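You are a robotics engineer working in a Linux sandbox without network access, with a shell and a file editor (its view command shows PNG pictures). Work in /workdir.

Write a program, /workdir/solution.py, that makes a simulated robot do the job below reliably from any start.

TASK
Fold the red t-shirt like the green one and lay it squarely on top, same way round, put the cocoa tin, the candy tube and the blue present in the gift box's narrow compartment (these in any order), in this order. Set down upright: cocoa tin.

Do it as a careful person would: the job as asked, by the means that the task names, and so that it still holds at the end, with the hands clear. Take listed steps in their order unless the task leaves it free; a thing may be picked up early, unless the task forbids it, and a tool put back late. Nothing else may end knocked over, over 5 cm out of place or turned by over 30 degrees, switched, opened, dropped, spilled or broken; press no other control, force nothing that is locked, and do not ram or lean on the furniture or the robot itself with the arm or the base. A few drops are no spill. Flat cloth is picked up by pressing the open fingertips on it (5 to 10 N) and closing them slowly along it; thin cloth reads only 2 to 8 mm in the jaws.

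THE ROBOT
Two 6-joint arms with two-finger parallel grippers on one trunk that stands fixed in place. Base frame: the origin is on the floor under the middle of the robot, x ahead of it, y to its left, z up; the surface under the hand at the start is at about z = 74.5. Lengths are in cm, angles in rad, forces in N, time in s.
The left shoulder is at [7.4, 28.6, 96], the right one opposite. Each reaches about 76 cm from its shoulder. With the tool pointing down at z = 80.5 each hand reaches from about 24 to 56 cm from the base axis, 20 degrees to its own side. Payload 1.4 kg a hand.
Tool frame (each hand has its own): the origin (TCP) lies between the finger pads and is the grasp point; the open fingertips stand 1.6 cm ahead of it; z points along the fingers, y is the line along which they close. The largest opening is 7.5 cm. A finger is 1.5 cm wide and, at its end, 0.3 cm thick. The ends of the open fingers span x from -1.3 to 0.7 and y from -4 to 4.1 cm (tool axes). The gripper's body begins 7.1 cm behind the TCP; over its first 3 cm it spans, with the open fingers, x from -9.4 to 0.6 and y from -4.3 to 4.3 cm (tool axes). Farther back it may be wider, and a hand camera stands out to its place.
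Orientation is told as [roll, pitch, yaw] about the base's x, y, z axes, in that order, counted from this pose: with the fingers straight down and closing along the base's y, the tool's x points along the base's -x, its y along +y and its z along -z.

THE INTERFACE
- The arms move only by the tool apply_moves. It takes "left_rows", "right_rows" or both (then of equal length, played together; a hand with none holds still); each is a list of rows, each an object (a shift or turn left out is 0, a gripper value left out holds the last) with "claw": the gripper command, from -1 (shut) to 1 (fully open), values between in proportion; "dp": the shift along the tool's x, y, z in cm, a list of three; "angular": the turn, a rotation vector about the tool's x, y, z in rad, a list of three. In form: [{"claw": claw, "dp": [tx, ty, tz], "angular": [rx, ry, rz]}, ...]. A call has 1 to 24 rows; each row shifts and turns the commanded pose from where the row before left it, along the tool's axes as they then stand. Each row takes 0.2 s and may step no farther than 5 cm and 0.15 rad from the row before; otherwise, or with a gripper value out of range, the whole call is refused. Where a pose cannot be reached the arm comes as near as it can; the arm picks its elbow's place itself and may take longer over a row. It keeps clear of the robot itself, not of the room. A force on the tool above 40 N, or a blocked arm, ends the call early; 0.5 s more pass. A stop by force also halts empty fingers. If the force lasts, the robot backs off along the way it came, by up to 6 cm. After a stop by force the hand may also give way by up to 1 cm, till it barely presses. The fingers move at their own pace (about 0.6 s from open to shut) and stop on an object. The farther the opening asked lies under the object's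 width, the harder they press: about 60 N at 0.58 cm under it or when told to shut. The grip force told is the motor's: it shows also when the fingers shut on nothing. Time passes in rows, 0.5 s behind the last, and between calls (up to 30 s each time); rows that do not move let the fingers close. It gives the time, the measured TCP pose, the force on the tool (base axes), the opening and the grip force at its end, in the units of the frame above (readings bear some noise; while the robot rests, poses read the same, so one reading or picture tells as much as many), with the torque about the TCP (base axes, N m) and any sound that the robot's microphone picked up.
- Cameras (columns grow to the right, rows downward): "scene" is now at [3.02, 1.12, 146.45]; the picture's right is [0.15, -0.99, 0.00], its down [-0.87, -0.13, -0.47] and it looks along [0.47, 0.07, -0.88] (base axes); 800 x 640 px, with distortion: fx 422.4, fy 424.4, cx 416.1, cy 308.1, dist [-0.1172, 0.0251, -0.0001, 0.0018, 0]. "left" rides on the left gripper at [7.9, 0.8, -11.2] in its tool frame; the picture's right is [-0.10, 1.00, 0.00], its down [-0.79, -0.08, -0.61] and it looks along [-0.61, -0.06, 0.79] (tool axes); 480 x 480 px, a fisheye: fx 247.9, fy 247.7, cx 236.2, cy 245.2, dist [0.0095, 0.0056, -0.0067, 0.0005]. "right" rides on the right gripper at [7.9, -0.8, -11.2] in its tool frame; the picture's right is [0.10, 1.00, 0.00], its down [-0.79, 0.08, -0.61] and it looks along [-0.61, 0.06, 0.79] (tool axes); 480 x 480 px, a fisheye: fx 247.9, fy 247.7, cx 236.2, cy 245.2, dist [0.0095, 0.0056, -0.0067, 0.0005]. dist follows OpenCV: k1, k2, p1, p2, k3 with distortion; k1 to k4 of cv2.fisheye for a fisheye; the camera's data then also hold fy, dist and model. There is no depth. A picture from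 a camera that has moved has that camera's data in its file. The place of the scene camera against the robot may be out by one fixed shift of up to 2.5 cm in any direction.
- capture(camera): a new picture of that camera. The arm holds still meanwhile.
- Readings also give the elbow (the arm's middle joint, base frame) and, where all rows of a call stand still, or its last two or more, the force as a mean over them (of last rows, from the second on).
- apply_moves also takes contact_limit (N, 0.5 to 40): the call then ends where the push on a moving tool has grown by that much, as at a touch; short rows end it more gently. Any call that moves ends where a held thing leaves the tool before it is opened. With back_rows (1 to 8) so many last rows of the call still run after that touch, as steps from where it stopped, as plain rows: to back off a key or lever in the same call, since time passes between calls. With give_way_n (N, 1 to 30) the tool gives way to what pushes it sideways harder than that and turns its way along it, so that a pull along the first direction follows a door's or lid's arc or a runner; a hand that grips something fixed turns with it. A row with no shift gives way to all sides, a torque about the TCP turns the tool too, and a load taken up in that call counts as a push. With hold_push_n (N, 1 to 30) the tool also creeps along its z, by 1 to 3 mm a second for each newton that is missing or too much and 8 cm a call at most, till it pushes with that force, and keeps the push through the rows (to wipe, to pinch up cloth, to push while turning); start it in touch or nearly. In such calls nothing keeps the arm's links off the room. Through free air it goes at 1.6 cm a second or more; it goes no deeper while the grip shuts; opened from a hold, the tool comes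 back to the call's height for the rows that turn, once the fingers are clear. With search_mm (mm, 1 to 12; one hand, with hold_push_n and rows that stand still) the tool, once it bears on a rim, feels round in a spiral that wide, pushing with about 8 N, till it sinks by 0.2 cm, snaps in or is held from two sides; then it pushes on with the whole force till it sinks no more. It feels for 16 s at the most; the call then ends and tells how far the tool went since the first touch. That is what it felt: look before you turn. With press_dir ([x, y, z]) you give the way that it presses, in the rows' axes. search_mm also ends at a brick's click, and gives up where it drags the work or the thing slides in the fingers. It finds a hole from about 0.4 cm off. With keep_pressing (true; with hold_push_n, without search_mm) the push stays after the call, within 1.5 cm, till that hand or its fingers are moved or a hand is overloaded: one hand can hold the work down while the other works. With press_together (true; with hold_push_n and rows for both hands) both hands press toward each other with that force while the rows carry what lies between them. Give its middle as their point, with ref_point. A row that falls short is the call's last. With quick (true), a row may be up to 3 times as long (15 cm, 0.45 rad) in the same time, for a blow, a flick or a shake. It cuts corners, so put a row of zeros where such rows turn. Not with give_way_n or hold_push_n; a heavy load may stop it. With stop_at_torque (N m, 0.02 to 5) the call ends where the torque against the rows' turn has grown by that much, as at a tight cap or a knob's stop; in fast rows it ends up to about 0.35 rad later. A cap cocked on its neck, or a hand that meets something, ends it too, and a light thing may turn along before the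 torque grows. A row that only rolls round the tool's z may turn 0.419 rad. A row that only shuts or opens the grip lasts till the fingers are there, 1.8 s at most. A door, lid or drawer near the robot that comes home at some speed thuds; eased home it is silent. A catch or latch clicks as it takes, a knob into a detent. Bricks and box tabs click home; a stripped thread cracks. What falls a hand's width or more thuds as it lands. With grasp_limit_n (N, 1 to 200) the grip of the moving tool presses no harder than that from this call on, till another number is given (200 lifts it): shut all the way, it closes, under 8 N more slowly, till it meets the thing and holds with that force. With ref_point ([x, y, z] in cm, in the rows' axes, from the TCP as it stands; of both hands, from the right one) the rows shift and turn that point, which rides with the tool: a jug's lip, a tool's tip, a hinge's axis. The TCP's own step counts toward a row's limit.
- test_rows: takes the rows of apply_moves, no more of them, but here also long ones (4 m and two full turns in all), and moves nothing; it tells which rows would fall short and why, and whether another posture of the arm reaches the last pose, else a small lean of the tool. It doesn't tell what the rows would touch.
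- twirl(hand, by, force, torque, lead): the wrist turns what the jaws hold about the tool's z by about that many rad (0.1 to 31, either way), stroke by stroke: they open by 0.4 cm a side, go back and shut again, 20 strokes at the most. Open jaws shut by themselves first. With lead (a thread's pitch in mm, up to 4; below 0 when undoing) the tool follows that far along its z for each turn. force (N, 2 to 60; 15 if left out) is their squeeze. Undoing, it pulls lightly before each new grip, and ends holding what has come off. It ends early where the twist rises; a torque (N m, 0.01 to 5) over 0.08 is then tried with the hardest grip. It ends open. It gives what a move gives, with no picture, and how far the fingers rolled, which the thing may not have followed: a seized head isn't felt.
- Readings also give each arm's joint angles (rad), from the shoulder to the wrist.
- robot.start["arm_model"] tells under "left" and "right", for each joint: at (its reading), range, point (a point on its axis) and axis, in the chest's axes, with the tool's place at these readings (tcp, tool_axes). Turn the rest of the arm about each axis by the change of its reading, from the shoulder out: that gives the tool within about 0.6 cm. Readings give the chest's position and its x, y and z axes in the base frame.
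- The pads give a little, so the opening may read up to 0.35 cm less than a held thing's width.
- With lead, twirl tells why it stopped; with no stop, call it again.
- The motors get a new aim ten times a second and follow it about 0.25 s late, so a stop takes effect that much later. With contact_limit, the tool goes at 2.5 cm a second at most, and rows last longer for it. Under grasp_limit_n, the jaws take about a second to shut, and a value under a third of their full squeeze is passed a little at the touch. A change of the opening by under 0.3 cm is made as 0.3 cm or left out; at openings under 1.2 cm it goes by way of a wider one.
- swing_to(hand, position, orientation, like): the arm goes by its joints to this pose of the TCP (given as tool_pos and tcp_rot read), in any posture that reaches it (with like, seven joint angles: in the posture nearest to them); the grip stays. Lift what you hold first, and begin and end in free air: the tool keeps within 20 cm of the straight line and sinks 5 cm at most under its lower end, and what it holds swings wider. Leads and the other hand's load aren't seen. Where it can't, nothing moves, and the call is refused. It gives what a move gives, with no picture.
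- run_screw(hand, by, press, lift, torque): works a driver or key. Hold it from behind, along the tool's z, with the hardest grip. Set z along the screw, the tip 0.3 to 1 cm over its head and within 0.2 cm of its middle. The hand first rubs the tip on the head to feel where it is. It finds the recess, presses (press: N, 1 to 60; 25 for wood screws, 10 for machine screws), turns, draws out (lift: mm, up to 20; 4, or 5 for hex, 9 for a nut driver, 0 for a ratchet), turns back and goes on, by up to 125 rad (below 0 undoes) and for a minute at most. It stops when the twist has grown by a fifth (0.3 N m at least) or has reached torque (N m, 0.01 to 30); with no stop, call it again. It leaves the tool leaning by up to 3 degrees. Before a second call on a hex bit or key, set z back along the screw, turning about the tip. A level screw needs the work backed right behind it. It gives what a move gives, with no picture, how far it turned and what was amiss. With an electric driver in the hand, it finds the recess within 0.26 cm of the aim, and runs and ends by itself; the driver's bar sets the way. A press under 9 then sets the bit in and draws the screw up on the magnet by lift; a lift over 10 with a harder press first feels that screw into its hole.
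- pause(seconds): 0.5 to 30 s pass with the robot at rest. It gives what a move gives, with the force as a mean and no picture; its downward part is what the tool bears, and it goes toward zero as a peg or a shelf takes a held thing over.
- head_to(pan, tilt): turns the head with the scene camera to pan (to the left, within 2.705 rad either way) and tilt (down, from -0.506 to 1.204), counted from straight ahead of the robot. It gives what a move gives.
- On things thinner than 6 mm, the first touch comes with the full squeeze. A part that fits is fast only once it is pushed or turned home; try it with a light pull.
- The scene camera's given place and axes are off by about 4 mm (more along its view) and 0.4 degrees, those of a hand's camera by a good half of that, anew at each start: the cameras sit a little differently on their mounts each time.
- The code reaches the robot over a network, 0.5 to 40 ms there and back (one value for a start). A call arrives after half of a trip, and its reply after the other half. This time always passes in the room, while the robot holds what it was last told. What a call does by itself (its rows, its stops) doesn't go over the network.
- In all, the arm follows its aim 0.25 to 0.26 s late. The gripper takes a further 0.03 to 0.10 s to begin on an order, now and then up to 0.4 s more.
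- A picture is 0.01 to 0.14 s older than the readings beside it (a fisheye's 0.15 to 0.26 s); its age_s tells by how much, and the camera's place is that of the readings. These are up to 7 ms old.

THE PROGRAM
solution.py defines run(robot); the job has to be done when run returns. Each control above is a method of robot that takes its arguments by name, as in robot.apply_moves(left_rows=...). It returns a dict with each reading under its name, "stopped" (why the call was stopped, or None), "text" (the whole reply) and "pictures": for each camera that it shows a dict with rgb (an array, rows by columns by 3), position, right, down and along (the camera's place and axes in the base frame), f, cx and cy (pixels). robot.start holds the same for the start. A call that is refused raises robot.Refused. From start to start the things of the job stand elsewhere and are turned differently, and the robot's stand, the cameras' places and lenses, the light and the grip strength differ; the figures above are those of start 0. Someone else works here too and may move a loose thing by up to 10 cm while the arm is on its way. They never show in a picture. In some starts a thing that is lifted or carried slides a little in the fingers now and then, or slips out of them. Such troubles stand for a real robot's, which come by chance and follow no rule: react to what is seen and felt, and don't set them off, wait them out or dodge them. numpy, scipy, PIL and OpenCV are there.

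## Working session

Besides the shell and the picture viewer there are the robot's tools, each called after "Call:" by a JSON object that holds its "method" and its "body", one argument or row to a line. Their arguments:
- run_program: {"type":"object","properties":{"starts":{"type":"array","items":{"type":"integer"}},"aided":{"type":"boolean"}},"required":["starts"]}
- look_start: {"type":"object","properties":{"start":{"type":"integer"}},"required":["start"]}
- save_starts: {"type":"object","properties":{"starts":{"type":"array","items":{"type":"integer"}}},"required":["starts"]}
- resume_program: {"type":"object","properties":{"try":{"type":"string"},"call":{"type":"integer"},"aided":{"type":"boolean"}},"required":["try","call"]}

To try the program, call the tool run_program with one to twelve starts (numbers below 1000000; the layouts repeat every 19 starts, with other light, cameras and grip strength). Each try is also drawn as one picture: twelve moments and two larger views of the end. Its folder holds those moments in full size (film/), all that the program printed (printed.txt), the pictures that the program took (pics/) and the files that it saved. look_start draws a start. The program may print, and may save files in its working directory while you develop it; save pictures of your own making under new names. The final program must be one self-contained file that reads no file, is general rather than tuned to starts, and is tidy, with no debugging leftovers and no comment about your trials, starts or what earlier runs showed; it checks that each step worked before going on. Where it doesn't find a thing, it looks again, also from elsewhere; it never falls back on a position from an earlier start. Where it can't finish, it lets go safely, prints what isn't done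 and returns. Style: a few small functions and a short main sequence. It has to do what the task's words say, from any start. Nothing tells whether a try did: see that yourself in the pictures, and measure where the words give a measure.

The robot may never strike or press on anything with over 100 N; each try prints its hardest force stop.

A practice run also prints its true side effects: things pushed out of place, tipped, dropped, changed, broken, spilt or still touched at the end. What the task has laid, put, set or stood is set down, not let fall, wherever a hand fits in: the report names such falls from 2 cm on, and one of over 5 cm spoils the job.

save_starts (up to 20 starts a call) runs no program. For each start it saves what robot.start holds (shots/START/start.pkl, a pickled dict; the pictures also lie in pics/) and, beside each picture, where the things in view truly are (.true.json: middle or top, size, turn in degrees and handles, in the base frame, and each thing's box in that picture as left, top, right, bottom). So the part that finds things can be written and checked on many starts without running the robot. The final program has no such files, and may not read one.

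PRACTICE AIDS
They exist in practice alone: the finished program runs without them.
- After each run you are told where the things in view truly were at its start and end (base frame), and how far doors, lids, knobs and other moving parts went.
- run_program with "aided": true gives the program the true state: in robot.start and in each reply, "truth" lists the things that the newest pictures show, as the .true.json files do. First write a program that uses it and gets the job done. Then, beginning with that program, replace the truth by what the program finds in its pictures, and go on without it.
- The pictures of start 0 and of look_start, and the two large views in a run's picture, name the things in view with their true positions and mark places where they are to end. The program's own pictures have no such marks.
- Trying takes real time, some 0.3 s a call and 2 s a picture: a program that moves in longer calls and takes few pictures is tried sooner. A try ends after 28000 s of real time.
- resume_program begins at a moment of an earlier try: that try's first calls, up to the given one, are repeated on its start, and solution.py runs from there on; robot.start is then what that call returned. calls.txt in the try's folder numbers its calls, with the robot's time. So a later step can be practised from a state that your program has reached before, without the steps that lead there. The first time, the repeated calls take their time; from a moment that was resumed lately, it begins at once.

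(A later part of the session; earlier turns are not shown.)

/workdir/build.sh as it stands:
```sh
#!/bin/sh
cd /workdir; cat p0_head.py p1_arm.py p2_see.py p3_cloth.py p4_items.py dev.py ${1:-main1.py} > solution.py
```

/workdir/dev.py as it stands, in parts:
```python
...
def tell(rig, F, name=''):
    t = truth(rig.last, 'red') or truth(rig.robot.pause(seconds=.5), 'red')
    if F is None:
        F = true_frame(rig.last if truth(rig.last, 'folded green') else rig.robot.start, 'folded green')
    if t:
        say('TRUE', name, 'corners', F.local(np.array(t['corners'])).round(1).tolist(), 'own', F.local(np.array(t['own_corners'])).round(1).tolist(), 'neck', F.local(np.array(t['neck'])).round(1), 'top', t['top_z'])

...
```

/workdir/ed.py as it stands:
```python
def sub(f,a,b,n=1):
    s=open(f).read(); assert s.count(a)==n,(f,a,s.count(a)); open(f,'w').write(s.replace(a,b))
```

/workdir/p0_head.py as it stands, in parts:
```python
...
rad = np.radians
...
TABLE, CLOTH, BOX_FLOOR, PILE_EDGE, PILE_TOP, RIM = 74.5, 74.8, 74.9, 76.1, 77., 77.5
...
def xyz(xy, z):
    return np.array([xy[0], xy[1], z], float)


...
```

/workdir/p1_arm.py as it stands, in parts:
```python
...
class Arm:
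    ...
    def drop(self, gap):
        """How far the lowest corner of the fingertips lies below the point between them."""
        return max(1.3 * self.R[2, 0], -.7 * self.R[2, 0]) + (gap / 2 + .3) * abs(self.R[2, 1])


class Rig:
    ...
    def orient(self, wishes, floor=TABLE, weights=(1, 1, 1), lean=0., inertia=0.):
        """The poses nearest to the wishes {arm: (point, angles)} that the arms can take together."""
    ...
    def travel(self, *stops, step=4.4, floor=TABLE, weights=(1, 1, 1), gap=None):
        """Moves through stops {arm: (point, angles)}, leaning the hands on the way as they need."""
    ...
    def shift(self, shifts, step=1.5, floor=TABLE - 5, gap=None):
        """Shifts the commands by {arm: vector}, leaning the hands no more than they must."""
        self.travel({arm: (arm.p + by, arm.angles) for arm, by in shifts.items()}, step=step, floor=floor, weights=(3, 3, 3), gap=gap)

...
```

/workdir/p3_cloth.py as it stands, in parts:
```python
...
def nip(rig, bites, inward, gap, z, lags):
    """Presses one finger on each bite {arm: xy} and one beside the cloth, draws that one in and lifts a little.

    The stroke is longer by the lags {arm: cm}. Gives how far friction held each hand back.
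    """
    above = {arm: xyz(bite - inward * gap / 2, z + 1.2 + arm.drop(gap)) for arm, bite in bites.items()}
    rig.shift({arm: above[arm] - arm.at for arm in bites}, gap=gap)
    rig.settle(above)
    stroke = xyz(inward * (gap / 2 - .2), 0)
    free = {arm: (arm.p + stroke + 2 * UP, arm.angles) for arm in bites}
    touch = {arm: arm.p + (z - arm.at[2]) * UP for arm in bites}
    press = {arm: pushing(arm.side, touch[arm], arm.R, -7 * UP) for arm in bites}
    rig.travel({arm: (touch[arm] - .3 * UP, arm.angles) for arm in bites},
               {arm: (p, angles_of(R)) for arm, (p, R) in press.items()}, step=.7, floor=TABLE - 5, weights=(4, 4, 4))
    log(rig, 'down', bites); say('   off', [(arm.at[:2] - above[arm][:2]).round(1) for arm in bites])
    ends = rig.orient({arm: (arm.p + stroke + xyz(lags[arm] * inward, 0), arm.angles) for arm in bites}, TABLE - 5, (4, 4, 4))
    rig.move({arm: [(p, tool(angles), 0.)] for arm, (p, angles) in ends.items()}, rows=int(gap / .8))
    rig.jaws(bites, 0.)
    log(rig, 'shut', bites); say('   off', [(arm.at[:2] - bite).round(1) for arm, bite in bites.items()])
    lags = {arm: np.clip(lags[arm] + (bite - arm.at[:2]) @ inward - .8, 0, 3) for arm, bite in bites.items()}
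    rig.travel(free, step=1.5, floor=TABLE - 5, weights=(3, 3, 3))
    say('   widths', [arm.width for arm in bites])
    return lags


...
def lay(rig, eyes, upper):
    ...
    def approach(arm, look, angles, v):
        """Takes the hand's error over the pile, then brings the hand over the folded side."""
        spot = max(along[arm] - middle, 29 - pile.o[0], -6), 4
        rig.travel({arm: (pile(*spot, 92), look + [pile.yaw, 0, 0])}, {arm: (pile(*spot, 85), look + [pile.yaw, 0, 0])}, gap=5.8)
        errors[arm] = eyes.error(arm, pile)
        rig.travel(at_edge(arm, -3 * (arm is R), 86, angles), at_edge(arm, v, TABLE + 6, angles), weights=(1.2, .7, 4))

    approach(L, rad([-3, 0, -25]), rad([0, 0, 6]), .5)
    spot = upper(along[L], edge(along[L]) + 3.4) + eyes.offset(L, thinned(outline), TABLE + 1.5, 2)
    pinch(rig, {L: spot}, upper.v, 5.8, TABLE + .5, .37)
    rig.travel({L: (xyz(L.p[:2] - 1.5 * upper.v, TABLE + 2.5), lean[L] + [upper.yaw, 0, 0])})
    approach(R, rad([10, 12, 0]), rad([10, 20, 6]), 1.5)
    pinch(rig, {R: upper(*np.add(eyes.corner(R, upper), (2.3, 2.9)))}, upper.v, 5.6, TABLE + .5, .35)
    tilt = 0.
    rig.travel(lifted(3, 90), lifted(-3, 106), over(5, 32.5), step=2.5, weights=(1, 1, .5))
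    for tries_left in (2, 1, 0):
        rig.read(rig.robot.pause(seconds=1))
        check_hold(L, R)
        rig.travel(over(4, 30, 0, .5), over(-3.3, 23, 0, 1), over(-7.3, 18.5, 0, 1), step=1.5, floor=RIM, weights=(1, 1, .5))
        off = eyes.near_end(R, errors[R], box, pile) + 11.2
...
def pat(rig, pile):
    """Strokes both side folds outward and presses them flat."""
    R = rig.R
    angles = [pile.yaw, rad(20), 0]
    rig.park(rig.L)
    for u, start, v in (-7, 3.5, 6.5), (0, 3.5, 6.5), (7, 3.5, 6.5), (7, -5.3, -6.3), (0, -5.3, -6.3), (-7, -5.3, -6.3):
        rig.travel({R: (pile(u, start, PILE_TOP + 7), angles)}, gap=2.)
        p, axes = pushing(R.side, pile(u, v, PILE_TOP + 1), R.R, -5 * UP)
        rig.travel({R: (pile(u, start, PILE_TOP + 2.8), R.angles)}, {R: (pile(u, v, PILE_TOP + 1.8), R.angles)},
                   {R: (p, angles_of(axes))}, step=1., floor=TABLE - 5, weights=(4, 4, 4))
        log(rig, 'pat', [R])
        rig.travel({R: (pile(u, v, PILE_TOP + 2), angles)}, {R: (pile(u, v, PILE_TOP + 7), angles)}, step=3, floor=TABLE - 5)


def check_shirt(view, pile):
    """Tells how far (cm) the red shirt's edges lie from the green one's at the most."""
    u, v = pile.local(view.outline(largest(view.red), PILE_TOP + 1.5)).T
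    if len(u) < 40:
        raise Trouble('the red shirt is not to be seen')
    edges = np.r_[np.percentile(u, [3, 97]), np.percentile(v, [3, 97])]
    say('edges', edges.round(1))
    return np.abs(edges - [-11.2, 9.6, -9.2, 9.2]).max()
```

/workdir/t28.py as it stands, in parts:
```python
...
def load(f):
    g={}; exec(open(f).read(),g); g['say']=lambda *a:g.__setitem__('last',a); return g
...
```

```bash
cd /workdir; cat t30.py; cat sum.py; cat fin.py; cat fake.py; cat plans.sh
```

```text
exec(open('solution.py').read())
class S: pass
rig=Rig.__new__(Rig); rig.wall=-45; rig.spare=np.array([.3,.12])
L,R=S(),S(); L.side,R.side='left','right'; rig.L,rig.R=rig.arms=L,R
for o,yaw in (((49,18),5),((46,12),4),((53,17),10)):
  F=Frame(o,rad(yaw))
  for La,h in (((-3,0,-35),2.5),((-3,0,-45),2.5),((-3,-10,-35),2.5),((-3,-10,-45),2.5),((-12,-10,-40),2.5),((-3,0,-55),2.5),((-3,0,-35),5.5)):
    p,a=rig.orient.__func__(type('X',(),dict(lacks=lambda s,q,f:(setattr(R,'p',np.array([30,-30,110.])),setattr(R,'R',DOWN),setattr(L,'p',None),setattr(L,'R',None),rig.lacks(q,f))[-1]))(),{L:(F(0,0,TABLE+h),rad(La)+[F.yaw,0,0])})[L]
    L.p,L.R=p,tool(a); s=''
    for d in (2,4,6,8):
        q,b=rig.orient({R:(F(-13.9,d,75.3),rad([10+yaw,20,5]))},weights=(1.5,1,4))[R]
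        s+=' | %s %.1f'%(np.degrees(b-[F.yaw,0,0]).round().astype(int),rig.lacks({R:(q,tool(b))},TABLE).max())
    print(o,np.degrees(a-[F.yaw,0,0]).round().astype(int),h,s)
# sum.py RUN : one line per start with the final corners (near-left, near-right, far-right, far-left) in the green shirt's frame
import sys,glob,re,json,numpy as np
rows=[]
for d in sorted(glob.glob(f'runs/{sys.argv[1]}_*'),key=lambda d:int(d.split('start')[1])):
    L=open(d+'/log.txt').read().splitlines(); n=d.split('start')[1]
    tag=sys.argv[2] if len(sys.argv)>2 else 'END'
    e=[l for l in L if l.startswith('TRUE '+tag)]; k=int(sys.argv[3]) if len(sys.argv)>3 else -1
    w=' '.join(re.sub(r'[\[\]]','',l.split('widths')[1]).strip() for l in L if 'widths' in l)
    ed=[l for l in L if l.startswith('near')]; ed=ed[-1].replace('near ','').replace('edge v ','') if ed else ''
    bad=[L[i+1][:60] if l.startswith('TROUBLE') else l[:70] for i,l in enumerate(L) if l.startswith(('TROUBLE','LAPSE','RETRY'))]
    s=''
    if e:
        c=np.array(json.loads(re.search(r'corners (\[\[.*?\]\])',e[k])[1])); c=c[np.argsort((np.arctan2(c[:,1],c[:,0])-np.pi/2)%(2*np.pi))]
        neck=np.array(re.search(r'neck \[(.*?)\]',e[k])[1].split(),float); top=float(e[k].split()[-1])
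        rows.append(np.r_[c.ravel(),neck,top]); s=' '.join('%5.1f,%5.1f'%tuple(p) for p in c)+' n%5.1f,%4.1f %.1f'%(*neck,top)
    print('%3s'%n,s,'|',ed,'|',w,*bad[:3])
if rows:
    for f in (np.median,np.std): print('   ',' '.join('%5.1f'%x for x in f(rows,0)))
# fin.py out cols scale z files : scene pictures seen from above round the true green shirt (camera calibrated on the box), with its true outline
# a run folder in place of a file means its last scene picture
import sys,re,pickle,json,glob,os
from tl import *
say=lambda *a:None
exec(open('p0_head.py').read()); exec(open('p2_see.py').read())
out,cols,s,z=sys.argv[1],int(sys.argv[2]),float(sys.argv[3]),float(sys.argv[4]); ims=[]; cal={}
for f in sys.argv[5:]:
    if os.path.isdir(f): f=sorted(glob.glob(f+'/pics/*scene.png'))[-1]
    d=f.split('/pics')[0]; n=int(d.split('start')[1])%19
    T={t['name']:t for t in json.load(open(f'shots/{n}/pics/000_scene.true.json'))['things']}
    G,B=(Frame(T[k]['centre'],rad(T[k]['yaw']+90)) for k in ('folded green t-shirt','flat gift box'))
    if d not in cal:
        v=View(load(sorted(glob.glob(d+'/pics/*scene.png'))[1])); rays=v.rims()
        rays=thinned(rays[np.abs(off_rims(B.local(hit(v.eye,rays,RIM))))<2.5],400)
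        cal[d]=robust_fit(lambda x:off_rims(B.local(hit(v.eye+x,rays,RIM))),[0,0,-1],[2,2,2])[0]
    c=load(f); c['position']=c['position']+cal[d]
    U,V=np.meshgrid(np.arange(16,-16,-1/s),np.arange(15,-15,-1/s),indexing='ij')
    P=G.world(np.stack([U,V],-1)); uv=project(c,np.dstack([P,U*0+z])).astype(np.float32)
    im=cv2.remap(c['rgb'],uv[...,0],uv[...,1],cv2.INTER_CUBIC)[:,:,::-1]; im=np.ascontiguousarray(np.clip(255*(im/255.)**.7*1.1,0,255).astype('uint8'))
    cv2.rectangle(im,(int((15-9.45)*s),int((16-11.45)*s)),(int((15+9.45)*s),int((16+11.45)*s)),(255,255,0),1)
    cv2.putText(im,d[5:8]+'_'+d[14:]+'/'+f.split('/')[-1][:3],(3,12),0,0.45,(255,255,255),1); ims.append(im)
rows=[np.hstack(ims[i:i+cols]) for i in range(0,len(ims),cols)]; w=max(r.shape[1] for r in rows)
cv2.imwrite(out,np.vstack([np.pad(r,((0,0),(0,w-r.shape[1]),(0,0))) for r in rows]))
# dry run of solution.py against an ideal robot with truth in place of vision; reports the worst lack of clearance
import sys,pickle,json,glob,os,numpy as np
exec(open('/workdir/solution.py').read())
class Fake:
    class Refused(Exception): pass
    def __init__(s,n):
        s.start=pickle.load(open(f'/workdir/shots/{n}/start.pkl','rb'))
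        s.start['truth']=json.load(open(f'/workdir/shots/{n}/pics/000_scene.true.json'))['things']
        s.r=dict(s.start); s.rig=Rig(s); s.worst=[]
    def apply_moves(s,**k):
        n=max(len(k.get(x+'_rows',[])) for x in ('left','right')); w=(0,)
        for i in range(n):
          for side in ('left','right'):
            for row in k.get(side+'_rows',[])[i:i+1]:
                R=Rotation.from_euler('xyz',s.r[side+'_tcp_rot']).as_matrix()@DOWN
                assert np.linalg.norm(row['dp'])<=5 and np.linalg.norm(row['angular'])<=.15,row
                s.r[side+'_tool_pos']=np.array(s.r[side+'_tool_pos'])+R@row['dp']
                s.r[side+'_tcp_rot']=Rotation.from_matrix(R@turned(row['angular'])@DOWN).as_euler('xyz')
                s.r[side+'_width']=max((row['claw']+1)*3.75,s.__dict__.get('held',.6))
          s.rig.read(s.r); l=s.rig.lacks({a:(a.at,a.axes) for a in s.rig.arms},70)
          if l.max()>w[0]: w=(round(l.max(),1),(['plate','reach','plat','foot','floor','wall']*2+['arms']*30)[l.argmax()]+'LR '[min(l.argmax()//6,2)],'row',i,s.rig.L.at.round(),s.rig.R.at.round())
        if w[0]>1.1:
            f=sys._getframe()
            while f.f_code.co_name in ('apply_moves','send','move','travel','settle','jaws'): f=f.f_back
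            s.worst.append(f'{f.f_code.co_name}:{f.f_lineno} '+' '.join(map(str,w)))
        s.r['t']+=.5+.2*n
        return dict(s.r)
    def capture(s,camera): return dict(s.start)
    def __getattr__(s,n): return lambda **k: dict(s.r)
def survey(eyes,view):
    r=f.start; eyes.rig.wall=f.rig.wall=min(truth(r,k)['centre'][1] for k in ('coc','can','blu'))-7
    return true_frame(r,'flat gift')
def find_pile(view): return true_frame(f.start,'flat gift'),true_frame(f.start,'folded green')
place=lambda *a:shirt_frame(f.start)
largest=lambda *a:None
Eyes.offset=lambda *a,**k: np.zeros(2)
Eyes.error=lambda *a,**k: np.zeros(3)
def find_upper(view,g,z=0):
    P=np.array([(21.5,-8),(44,-8),(44,16),(21.5,16)]); t=np.linspace(0,1,40)[:,None]
    return g,g.world(np.vstack([a+(b-a)*t for a,b in zip(P,np.roll(P,-1,0))]))
def find_gift(view,gift,z=0):
    if gift.middle is None: t=truth(f.start,gift.name); gift.middle,gift.yaw=np.array(t['centre']),rad(t['yaw'])
    f.held=gift.width; return True
_mg=move_gift
def move_gift(rig,eyes,gift,plan,*a):
    _mg(rig,eyes,gift,plan,*a); gift.yaw=plan[2][0]; gift.lying=False
class V:
    red=wood=None
    def rims(s): pass
    def outline(s,*a): pass
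    def hide_hand(s,*a): return s
check_shirt=lambda *a:0
fold_left=lambda *a:2.
Eyes.corner=lambda *a:(21.5,-5.5)
Eyes.near_end=lambda *a:-11.2
def place(*a):
    F=shirt_frame(f.start); short=26-F.world(SHIRT)[:,0].min(); f.looks=f.__dict__.get('looks',0)+1
    return F.shifted(short*F.u) if f.looks>1 and short>2 else F
dump=lambda *a:np.zeros((4,2))
Eyes.hand=lambda *a: V()
def scenes(s):
    s.rig.park(); yield V()
Eyes.scenes=scenes
def refind_gift(v,g): f.held=g.width; return True
in_hand=lambda v,a,g,h:h
fix_hand=lambda *a:None
find_box=lambda v,b:b
_pa=pack_all
def pack_all(*a):
    r=_pa(*a); f.held=.3; return r
os.chdir('/tmp')
for n in sys.argv[1:]:
    f=Fake(int(n)); run(f); print(n,'t=%.0f'%f.r['t'],*f.worst,sep='\n   ',flush=True)
grep -E "^plan|TROUBLE|^true" /tmp/log.txt | sed 's/^true.*/@/' | tr '\n' ';' | tr '@' '\n' | sed 's/plan//g; s/  */ /g;s/\.\([] ]\)/\1/g;s/cocoa //g;s/candy //g;s/blue //g'; echo
```

```bash
cd /workdir && python t30.py; grep -n -A12 "^near" runs/034_start30/log.txt | cut -c1-200 | head -60
```

```text
(49, 18) [ -3   0 -35] 2.5  | [12 38  5] 0.0 | [12 40  5] 0.0 | [12 42  5] 0.0 | [15 44  5] 0.0
(49, 18) [ -3   0 -45] 2.5  | [ 9 28  6] 0.0 | [11 35  5] 0.0 | [12 38  5] 0.0 | [13 40  6] 0.0
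(49, 18) [ -3 -10 -35] 2.5  | [ 0 16 10] 0.0 | [18 35  8] 0.0 | [26 38 11] 0.0 | [33 41 13] 0.0
(49, 18) [ -3 -10 -45] 2.5  | [11 16 11] 0.0 | [11 16 16] 0.0 | [25 38 10] 0.0 | [31 41 13] 0.0
(49, 18) [-10  -6 -40] 2.5  | [11 16 11] 0.0 | [34 21 15] 0.1 | [27 39 11] 0.0 | [34 47 11] 0.0
(49, 18) [ -3   0 -55] 2.5  | [10 21  5] 0.0 | [11 26  5] 0.0 | [12 31  6] 0.0 | [16 34  8] 0.0
(49, 18) [ -3   0 -35] 5.5  | [12 35  5] 0.0 | [12 38  5] 0.0 | [11 39  5] 0.0 | [13 41  6] 0.0
(46, 12) [ -3   0 -35] 2.5  | [-7 15 12] 0.0 | [30 37  6] 0.0 | [33 41  6] 0.0 | [ 2 12 12] 4.3
(46, 12) [ -3   0 -45] 2.5  | [ 4 18  8] 0.0 | [-6 15 14] 0.1 | [30 35  6] 0.0 | [33 40  6] 0.0
(46, 12) [ -3 -10 -35] 2.5  | [18 24  5] 0.0 | [22 26  5] 0.0 | [26 29  6] 0.0 | [30 34  6] 0.0
(46, 12) [ -3 -10 -45] 2.5  | [10 19  5] 0.0 | [19 24  6] 0.0 | [23 26  6] 0.0 | [27 29  6] 0.0
(46, 12) [-12 -10 -40] 2.5  | [10 19  5] 0.0 | [20 26  8] 0.0 | [27 32  7] 0.0 | [29 34 12] 0.0
(46, 12) [ -3   0 -55] 2.5  | [10 19  5] 0.0 | [11 19  7] 0.0 | [23 27  7] 0.0 | [27 30  7] 0.0
(46, 12) [ -3   0 -35] 5.5  | [ 6 19 14] 0.0 | [29 34  5] 0.0 | [31 38  7] 0.0 | [10 19  5] 2.3
(53, 17) [ -3   0 -35] 2.5  | [-7 14 12] 0.0 | [12 40  5] 0.0 | [11 42  5] 0.0 | [10 44  5] 0.0
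(53, 17) [ -3   0 -45] 2.5  | [ 4 20  7] 0.0 | [11 35  5] 0.0 | [12 38  5] 0.0 | [11 40  5] 0.0
(53, 17) [ -1  -6 -35] 2.5  | [-6 20 10] 0.0 | [12 35  5] 0.0 | [13 40  6] 0.0 | [15 45  7] 0.0
(53, 17) [ -1  -7 -45] 2.5  | [10 24  5] 0.0 | [11 31  5] 0.0 | [13 39  6] 0.0 | [15 45  6] 0.0
(53, 17) [ -7  -3 -40] 2.5  | [10 27  5] 0.0 | [-9 21 11] 0.0 | [13 40  6] 0.0 | [16 45  6] 0.0
(53, 17) [ -3   0 -55] 2.5  | [10 21  5] 0.0 | [10 25  5] 0.0 | [11 29  5] 0.0 | [11 34  6] 0.0
(53, 17) [ -3   0 -35] 5.5  | [-2 23 11] 0.0 | [12 38  5] 0.0 | [11 39  5] 0.0 | [ 9 41  5] 0.0
54:near 19.6 edge v -7.1..-7.6
55-fix left [ 0.9  0.1 -0. ] [ 0. -5. -2.] 1.0 246
56-fix left [ 0.7 -0.3  0.4] [ 2. -2. -3.] 1.0 360
57-down    t=104 l [51.6 17.3 74.8] d[-1.2  0.5 -2.8] a[10.  7.  6.] F[-3.  0.  7.] w 5.81
58-   off [array([0. , 0.1])]
59-shut    t=106 l [51.5 19.1 74.9] d[-1.6  1.4 -2.8] a[10.  8.  5.] F[ 4. -3. 11.] w 0.67
60-   off [array([ 0.4, -0.9])]
61-   widths [0.65]
62-fix right [ 0.2 -1.6 -0.1] [-3.  1. -0.] 1.0 334
63-corner 19.9 -1.6
64-down    t=124 r [36.7 16.6 76.1] d[-2.2  2.5 -6.2] a[11. 30. 11.] F[ -8. -15.  27.] w 5.62
65-   off [array([-0.1, -3.2])]
66-LAPSE stopped in row 6 (right hand): the force on the tool passed its limit at 40 N (the readings are from after the stop); the commanded pose is now the measured one
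--
83:near 20.4 edge v -6.1..-7.4
84-fix left [ 1.  0. -0.] [ 0. -5. -2.] 1.0 251
85-fix left [ 1.  -0.3  0.2] [ 2. -1. -3.] 1.0 353
86-down    t=166 l [51.1 16.9 74.9] d[-1.1  0.2 -3.4] a[7. 7. 7.] F[-1.  0.  7.] w 5.81
87-   off [array([0.2, 0.1])]
88-shut    t=168 l [51.1 18.4 74.8] d[-1.3  1.4 -3.4] a[7. 7. 7.] F[ 4. -6. 11.] w 0.68
89-   off [array([ 0.5, -1.3])]
90-   widths [0.67]
91-fix right [ 0.1 -1.6 -0.1] [-3.  1. -0.] 1.0 322
92-corner 20.1 -0.8
93-down    t=186 r [37.3 21.6 76.6] d[-2.5 -3.7 -8. ] a[20. 44. 10.] F[-5. -8. 18.] w 5.51
94-   off [array([0.6, 0.9])]
95-shut    t=189 r [38.1 24.5 76.6] d[-3.5 -4.  -8. ] a[20. 45. 11.] F[-2. -7. 13.] w 0.25
--
111:near 20.6 edge v -3.7..-7.5
112-fix left [1.  0.1 0. ] [-0. -5. -2.] 1.0 246
113-fix left [ 1.2 -0.3  0. ] [ 1.  0. -3.] 1.0 368
114-down    t=226 l [50.3 16.7 75. ] d[-0.8 -0.6 -3.1] a[0. 4. 9.] F[ 1. -0.  7.] w 5.74
115-   off [array([0.2, 0.3])]
116-shut    t=229 l [50.2 18.3 74.9] d[-0.7  0.6 -2.9] a[0. 4. 9.] F[ 5. -4.  8.] w 0.79
117-   off [array([ 0.1, -1. ])]
118-   widths [0.77]
119-fix right [ 0.1 -1.6 -0.1] [-3.  1.  0.] 1.0 337
120-corner 19.9 -0.2
121-LAPSE stopped in row 4 (right hand): the force on the tool passed its limit at 40 N (the readings are from after the stop); the commanded pose is now the measured one
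122-TROUBLE t=241 l [50.3 18.  78.3] d[ 0.  -0.9 -1.3] a[ -3.   0. -29.] F[ 0. -0. -0.] w 0.76 | r [36.1 19.  76.8] d[0. 0. 0.] a[23. 23. 15.] F[-3. -4.  1.] w 5.49
123-stopped in row 4 (right hand): the force on the tool passed its limit at 40 N (the readings are from after the stop); the commanded pose is now the measured one
```

```bash
cd /workdir && ls runs/034_start44 runs/034_start44/film; grep -E "^(pat|laid|TRUE LAID|TRUE END|edges)" runs/034_start44/log.txt runs/034_start31/log.txt runs/034_start33/log.txt | cut -c10-210; python - <<'E'
import json
t=json.load(open('shots/6/pics/000_scene.true.json'))['things']
for x in t:
    if 'shirt' in x['name']: print(x)
E
```

```text
runs/034_start44:
calls.txt
film
film.png
log.txt
pics
printed.txt
solution.py

runs/034_start44/film:
00_0s.png
01_14s.png
02_30s.png
03_57s.png
04_76s.png
05_92s.png
06_123s.png
07_155s.png
08_198s.png
09_227s.png
10_270s.png
11_311s.png
start44/log.txt:laid    t=154 l [42.7 -8.6 79.9] d[ 1.1  0.5 -2. ] a[-10.  -6. -43.] F[-4.  2.  2.] w 0.65 | r [30.  -8.7 80. ] d[-0.4 -0.2 -0.5] a[ 13.  22. -21.] F[-0. -4.  1.] w 0.72
start44/log.txt:TRUE LAID corners [[-10.5, 4.7], [-11.3, -8.0], [8.7, -10.1], [9.4, 6.9]] own [[7.0, 2.1], [8.8, -3.4], [1.3, 3.1], [0.8, -1.5]] neck [10.2 -0.6] top 84.0
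start44/log.txt:pat     t=172 r [30.8 -7.8 78.1] d[-0.6 -0.1 -1.1] a[-4. 17. -2.] F[-2. -2.  7.] w 1.97
start44/log.txt:pat     t=177 r [37.4 -8.1 78. ] d[-0.4 -0.2 -1.3] a[-4. 19. -1.] F[-1. -2.  3.] w 1.97
start44/log.txt:pat     t=182 r [44.2 -8.8 77.8] d[-0.3 -0.1 -1.4] a[-4. 18. -1.] F[-2. -3.  4.] w 1.94
start44/log.txt:pat     t=188 r [ 43.3 -20.8  77.7] d[-0.6 -0.4 -1. ] a[-5. 18. -1.] F[0. 1. 2.] w 1.97
start44/log.txt:pat     t=192 r [ 36.5 -20.1  78. ] d[-0.7 -0.6 -1. ] a[-5. 18. -0.] F[0. 1. 2.] w 1.94
start44/log.txt:pat     t=197 r [ 29.4 -19.8  77.7] d[-0.4 -0.5 -0.5] a[-5. 15. -0.] F[-1. -0.  4.] w 1.97
start44/log.txt:edges [-11.6  10.8  -8.8  11.7]
start44/log.txt:TRUE END corners [[-10.9, 8.1], [-11.5, -9.1], [7.9, -10.8], [9.4, 8.2]] own [[7.0, 2.3], [8.7, -3.5], [1.2, 3.0], [0.6, -1.6]] neck [10.  -0.8] top 82.0
start31/log.txt:laid    t=146 l [ 52.3 -13.9  81.2] d[ 1.   1.2 -2.5] a[  9.   3. -50.] F[-2. -0.  3.] w 0.64 | r [ 40.  -14.9  80.4] d[-0.9 -0.9 -1.2] a[ 27.  37. -23.] F[2. 0. 2.] w 0.76
start31/log.txt:TRUE LAID corners [[9.7, 6.2], [-11.0, 5.2], [-11.8, -8.9], [9.1, -10.6]] own [[6.2, 4.0], [9.0, -6.5], [-1.6, 2.2], [-0.1, -2.9]] neck [ 9.7 -1.8] top 83.8
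start31/log.txt:pat     t=159 r [ 40.4 -13.7  78.3] d[-1.1 -0.5 -1.6] a[12. 19.  0.] F[ 0. -1.  5.] w 1.96
start31/log.txt:pat     t=164 r [ 47.2 -12.3  78.3] d[-1.3 -0.5 -2. ] a[12. 19.  0.] F[-0. -0.  4.] w 1.96
start31/log.txt:pat     t=170 r [ 53.8 -11.2  78. ] d[-1.  -0.3 -2.2] a[12. 18.  0.] F[-1.  0.  3.] w 1.96
start31/log.txt:pat     t=175 r [ 56.4 -23.2  78.1] d[-1.2 -0.4 -2.2] a[11. 19. -0.] F[0. 0. 4.] w 1.96
start31/log.txt:pat     t=180 r [ 49.5 -24.7  78.1] d[-1.1 -0.2 -1.8] a[11. 19. -0.] F[ 0. -0.  2.] w 1.96
start31/log.txt:pat     t=185 r [ 42.8 -26.   78.2] d[-1.2 -0.3 -1.4] a[11. 19. -0.] F[1. 0. 3.] w 1.96
start31/log.txt:edges [-12.1   9.7 -10.   10.9]
start31/log.txt:TRUE END corners [[9.1, 8.6], [-11.6, 8.7], [-12.0, -9.2], [8.9, -10.7]] own [[5.4, 4.5], [8.9, -6.6], [-1.7, 2.1], [-0.3, -3.1]] neck [ 9.3 -1.3] top 81.8
start33/log.txt:laid    t=150 l [53.1 -7.  80. ] d[ 1.4  1.1 -0.2] a[ -0.  10. -39.] F[-4. -0.  1.] w 0.79 | r [41.4 -7.3 80.7] d[-1.  -0.5 -1.1] a[ 25.  41. -17.] F[ 2. -1.  1.] w 0.79
start33/log.txt:TRUE LAID corners [[10.7, 4.5], [-6.4, 8.0], [-10.8, -5.9], [7.4, -11.5]] own [[6.7, 3.1], [7.1, -5.8], [1.9, 0.7], [-1.3, -2.1]] neck [ 9.4 -0.9] top 83.3
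start33/log.txt:pat     t=163 r [41.6 -6.2 78.3] d[-0.8 -0.3 -1.8] a[ 7. 19. -0.] F[-2. -3.  6.] w 2.01
start33/log.txt:pat     t=169 r [48.7 -5.5 78.4] d[-1.  -0.1 -2.4] a[ 7. 19. -0.] F[-2. -1.  6.] w 2.01
start33/log.txt:pat     t=175 r [56.1 -4.4 78.2] d[-1.6 -0.4 -2.8] a[ 7. 22.  1.] F[-4. -3.  5.] w 2.01
start33/log.txt:pat     t=180 r [ 57.2 -16.2  78.2] d[-1.3 -0.8 -2.4] a[ 7. 19. -0.] F[ 3.  2. 10.] w 2.01
start33/log.txt:pat     t=185 r [ 50.3 -17.1  78.3] d[-1.3 -0.8 -2.1] a[ 7. 19. -0.] F[-1.  0.  3.] w 2.01
start33/log.txt:pat     t=190 r [ 43.4 -18.   78.4] d[-1.2 -0.8 -1.7] a[ 7. 19.  0.] F[-0.  1.  4.] w 2.01
start33/log.txt:edges [-11.    9.7 -10.8  10.8]
start33/log.txt:TRUE END corners [[9.1, 9.6], [-9.3, 9.6], [-10.2, -7.4], [7.6, -11.1]] own [[6.7, 3.4], [6.8, -5.4], [1.9, 0.9], [-1.3, -2.1]] neck [9.6 0.6] top 81.9
{'name': 'red t-shirt', 'centre': [48.3, 29.6, 74.7], 'corners': [[28.5, 50.1, 74.7], [22.6, 17.3, 74.7], [55.1, 2.7, 74.8], [64.1, 52.4, 74.8]], 'top_z': 75.3, 'own_corners': [[22.6, 17.3, 74.7], [28.5, 50.1, 74.7], [64.1, 52.4, 74.8], [55.1, 2.7, 74.8]], 'lies_open': 1.0, 'neck': [68.3, 26.0, 74.7], 'box': [160, 162, 382, 396]}
{'name': 'folded green t-shirt', 'centre': [37.4, -13.3, 75.9], 'size': [18.9, 22.9, 2.1], 'yaw': -96.0, 'tilt': 0, 'foot_top_z': [74.9, 77.0], 'box': [469, 260, 589, 400]}
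```

```bash
cd /workdir && cat crop.py; ls runs/034_start44/pics | tr '\n' ' '; grep -n "capture" runs/034_start44/calls.txt | cut -c1-100 | head -30
```

```text
import sys,cv2,numpy as np
# crop.py out cols width files...   scene pictures are cut to the table, hand pictures kept whole
out,cols,w=sys.argv[1],int(sys.argv[2]),int(sys.argv[3]); h=int(w*.65); ims=[]
for f in sys.argv[4:]:
    im=cv2.imread(f)
    if 'scene' in f: im=im[125:450,200:700]
    else: im=im[40:352]
    im=cv2.resize(im,(w,h),interpolation=cv2.INTER_CUBIC); im=np.clip(255*(im/255.)**.75*1.1,0,255).astype('uint8')
    p=f.split('/'); cv2.putText(im,p[1][:3]+'_'+p[1][9:]+'/'+p[-1][:-4],(3,14),0,0.5,(255,255,255),1); ims.append(im)
rows=[np.hstack(ims[i:i+cols]) for i in range(0,len(ims),cols)]
cv2.imwrite(out,np.vstack([np.pad(r,((0,0),(0,cols*w-r.shape[1]),(0,0))) for r in rows]))
000_left.json 000_left.png 000_right.json 000_right.png 000_scene.json 000_scene.png 005_scene.json 005_scene.png 007_scene.json 007_scene.png 015_scene.json 015_scene.png 020_left.json 020_left.png 022_right.json 022_right.png 035_left.json 035_left.png 037_right.json 037_right.png 048_scene.json 048_scene.png 052_left.json 052_left.png 063_scene.json 063_scene.png 071_scene.json 071_scene.png 075_left.json 075_left.png 078_left.json 078_left.png 092_right.json 092_right.png 095_right.json 095_right.png 109_right.json 109_right.png 116_right.json 116_right.png 124_right.json 124_right.png 153_scene.json 153_scene.png 156_scene.json 156_scene.png 159_right.json 159_right.png 164_right.json 164_right.png 171_right.json 171_right.png 180_right.json 180_right.png 186_scene.json 186_scene.png 189_right.json 189_right.png 193_right.json 193_right.png 200_right.json 200_right.png 207_right.json 207_right.png 212_scene.json 212_scene.png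 215_right.json 215_right.png 219_right.json 219_right.png 226_right.json 226_right.png 233_right.json 233_right.png 238_scene.json 238_scene.png 4:4 5.6 s capture
6:6 7.1 s capture
12:12 20.1 s capture
16:16 26.2 s capture
18:18 27.4 s capture
28:28 42.6 s capture
30:30 43.8 s capture
39:39 57.6 s capture
42:42 62.7 s capture
51:51 77.5 s capture
58:58 86.7 s capture
61:61 92.2 s capture
64:64 95.6 s capture
75:75 110.6 s capture
78:78 113.6 s capture
89:89 134.7 s capture
95:95 145.2 s capture
101:101 154.6 s capture
126:126 201.3 s capture
129:129 203.6 s capture
132:132 213.6 s capture
136:136 216.8 s capture
142:142 227.7 s capture
151:151 236.0 s capture
156:156 242.9 s capture
159:159 250.6 s capture
163:163 253.9 s capture
169:169 264.6 s capture
175:175 271.1 s capture
180:180 277.8 s capture
```

View /workdir/runs/034_start44/film/11_311s.png

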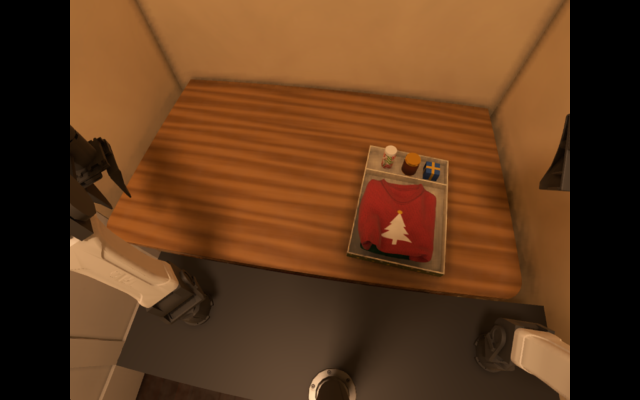

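```bash
cd /workdir && python - <<'E'
from ed import sub
sub('p3_cloth.py','''    above = {arm: xyz(bite - inward * gap / 2, z + 1.2 + arm.drop(gap)) for arm, bite in bites.items()}
    rig.shift({arm: above[arm] - arm.at for arm in bites}, gap=gap)
''','''    fitting = rig.orient({arm: (xyz(bite, z), arm.angles) for arm, bite in bites.items()}, TABLE + 1, (1.5, 1, 4))
    rig.travel({arm: (arm.p + xyz(bite - inward * gap / 2 - arm.at[:2], 0), fitting[arm][1]) for arm, bite in bites.items()},
               step=1.5, weights=(1.5, 1, 4), gap=gap)
    above = {arm: xyz(bite - inward * gap / 2, z + 1.6 + arm.drop(gap)) for arm, bite in bites.items()}
    rig.shift({arm: above[arm] - arm.at for arm in bites})
''')
sub('p3_cloth.py','''TABLE + 2.5), lean[L] + [upper.yaw, 0, 0])})
    approach(R, rad([10, 12, 0]), rad([10, 20, 6]), 1.5)''','''TABLE + 2.5), rad([-3, 0, -52]) + [upper.yaw, 0, 0])})
    approach(R, rad([10, 12, 0]), rad([10, 22, 5]), 1.5)''')
sub('p3_cloth.py','''    for u, start, v in (-7, 3.5, 6.5), (0, 3.5, 6.5), (7, 3.5, 6.5), (7, -5.3, -6.3), (0, -5.3, -6.3), (-7, -5.3, -6.3):
''','''    for u, start, v in [(u, 2, 6.3) for u in (-8.5, -4, 1.5, 7)] + [(u, -5.3, -6.3) for u in (7, 0, -7)] + [(-7, 3, 4.5)]:
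''')
sub('p3_cloth.py','''step=3, floor=TABLE - 5)


def check_shirt''','''step=3, floor=TABLE - 5)
        tell(rig, None, 'PAT')


def check_shirt''')
sub('p3_cloth.py','[-11.2, 9.6, -9.2, 9.2]','[-11.5, 10, -9.7, 10.3]')
E
./build.sh main1.py && rm -f /tmp/log.txt && python fake.py 11 9 0 6 14 | grep -v "reachR 3.6"
```

```text
Done.
11
   t=208
   play:233 3.6 reachR row 1 [22. 50. 98.] [57. -7. 86.]
   play:233 2.6 reachR row 0 [22. 50. 98.] [57. -7. 86.]
   play:233 3.6 reachR row 0 [22. 50. 98.] [ 56. -13.  85.]
   play:233 2.6 reachR row 0 [22. 50. 98.] [ 56. -13.  84.]
   play:233 2.6 reachR row 0 [22. 50. 98.] [ 55. -13.  88.]
Done.
9
   t=202
   play:233 3.6 reachR row 17 [22. 50. 98.] [ 63. -19.  88.]
   play:233 2.4 reachR row 0 [22. 50. 98.] [ 63. -19.  88.]
   play:233 3.6 reachR row 19 [22. 50. 98.] [65. -6. 88.]
   play:233 2.7 reachR row 0 [22. 50. 98.] [65. -6. 87.]
   play:233 2.7 reachR row 0 [22. 50. 98.] [ 64. -12.  86.]
   play:233 1.8 reachR row 0 [22. 50. 98.] [ 64. -12.  85.]
Done.
0
   t=210
   play:233 3.6 reachR row 2 [22. 50. 98.] [61. -7. 85.]
   play:233 2.7 reachR row 0 [22. 50. 98.] [61. -7. 84.]
   play:233 3.6 reachR row 2 [22. 50. 98.] [ 61. -14.  86.]
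   play:233 2.6 reachR row 0 [22. 50. 98.] [ 61. -14.  86.]
   play:233 3.6 reachR row 14 [22. 50. 98.] [ 61. -21.  83.]
   play:233 2.8 reachR row 0 [22. 50. 98.] [ 61. -21.  83.]
   play:233 2.5 reachR row 1 [22. 50. 98.] [ 59. -21.  88.]
Done.
6
   t=206
   play:233 3.6 reachR row 23 [22. 50. 98.] [56. -9. 86.]
   play:233 2.6 reachR row 0 [22. 50. 98.] [56. -9. 86.]
Done.
14
   t=207
   play:233 3.6 reachR row 22 [22. 50. 98.] [ 70. -27.  86.]
   play:233 3.6 reachR row 2 [22. 50. 98.] [ 69. -18.  86.]
   play:233 2.7 reachR row 0 [22. 50. 98.] [ 69. -18.  85.]
   play:233 2.7 reachR row 23 [22. 50. 98.] [ 69. -16.  91.]
   play:233 3.6 reachR row 5 [22. 50. 98.] [68. -5. 91.]
   play:233 2.6 reachR row 0 [22. 50. 98.] [68. -5. 90.]
   play:233 3.6 reachR row 19 [22. 50. 98.] [ 68. -12.  86.]
   play:233 2.8 reachR row 0 [22. 50. 98.] [ 68. -12.  85.]
```

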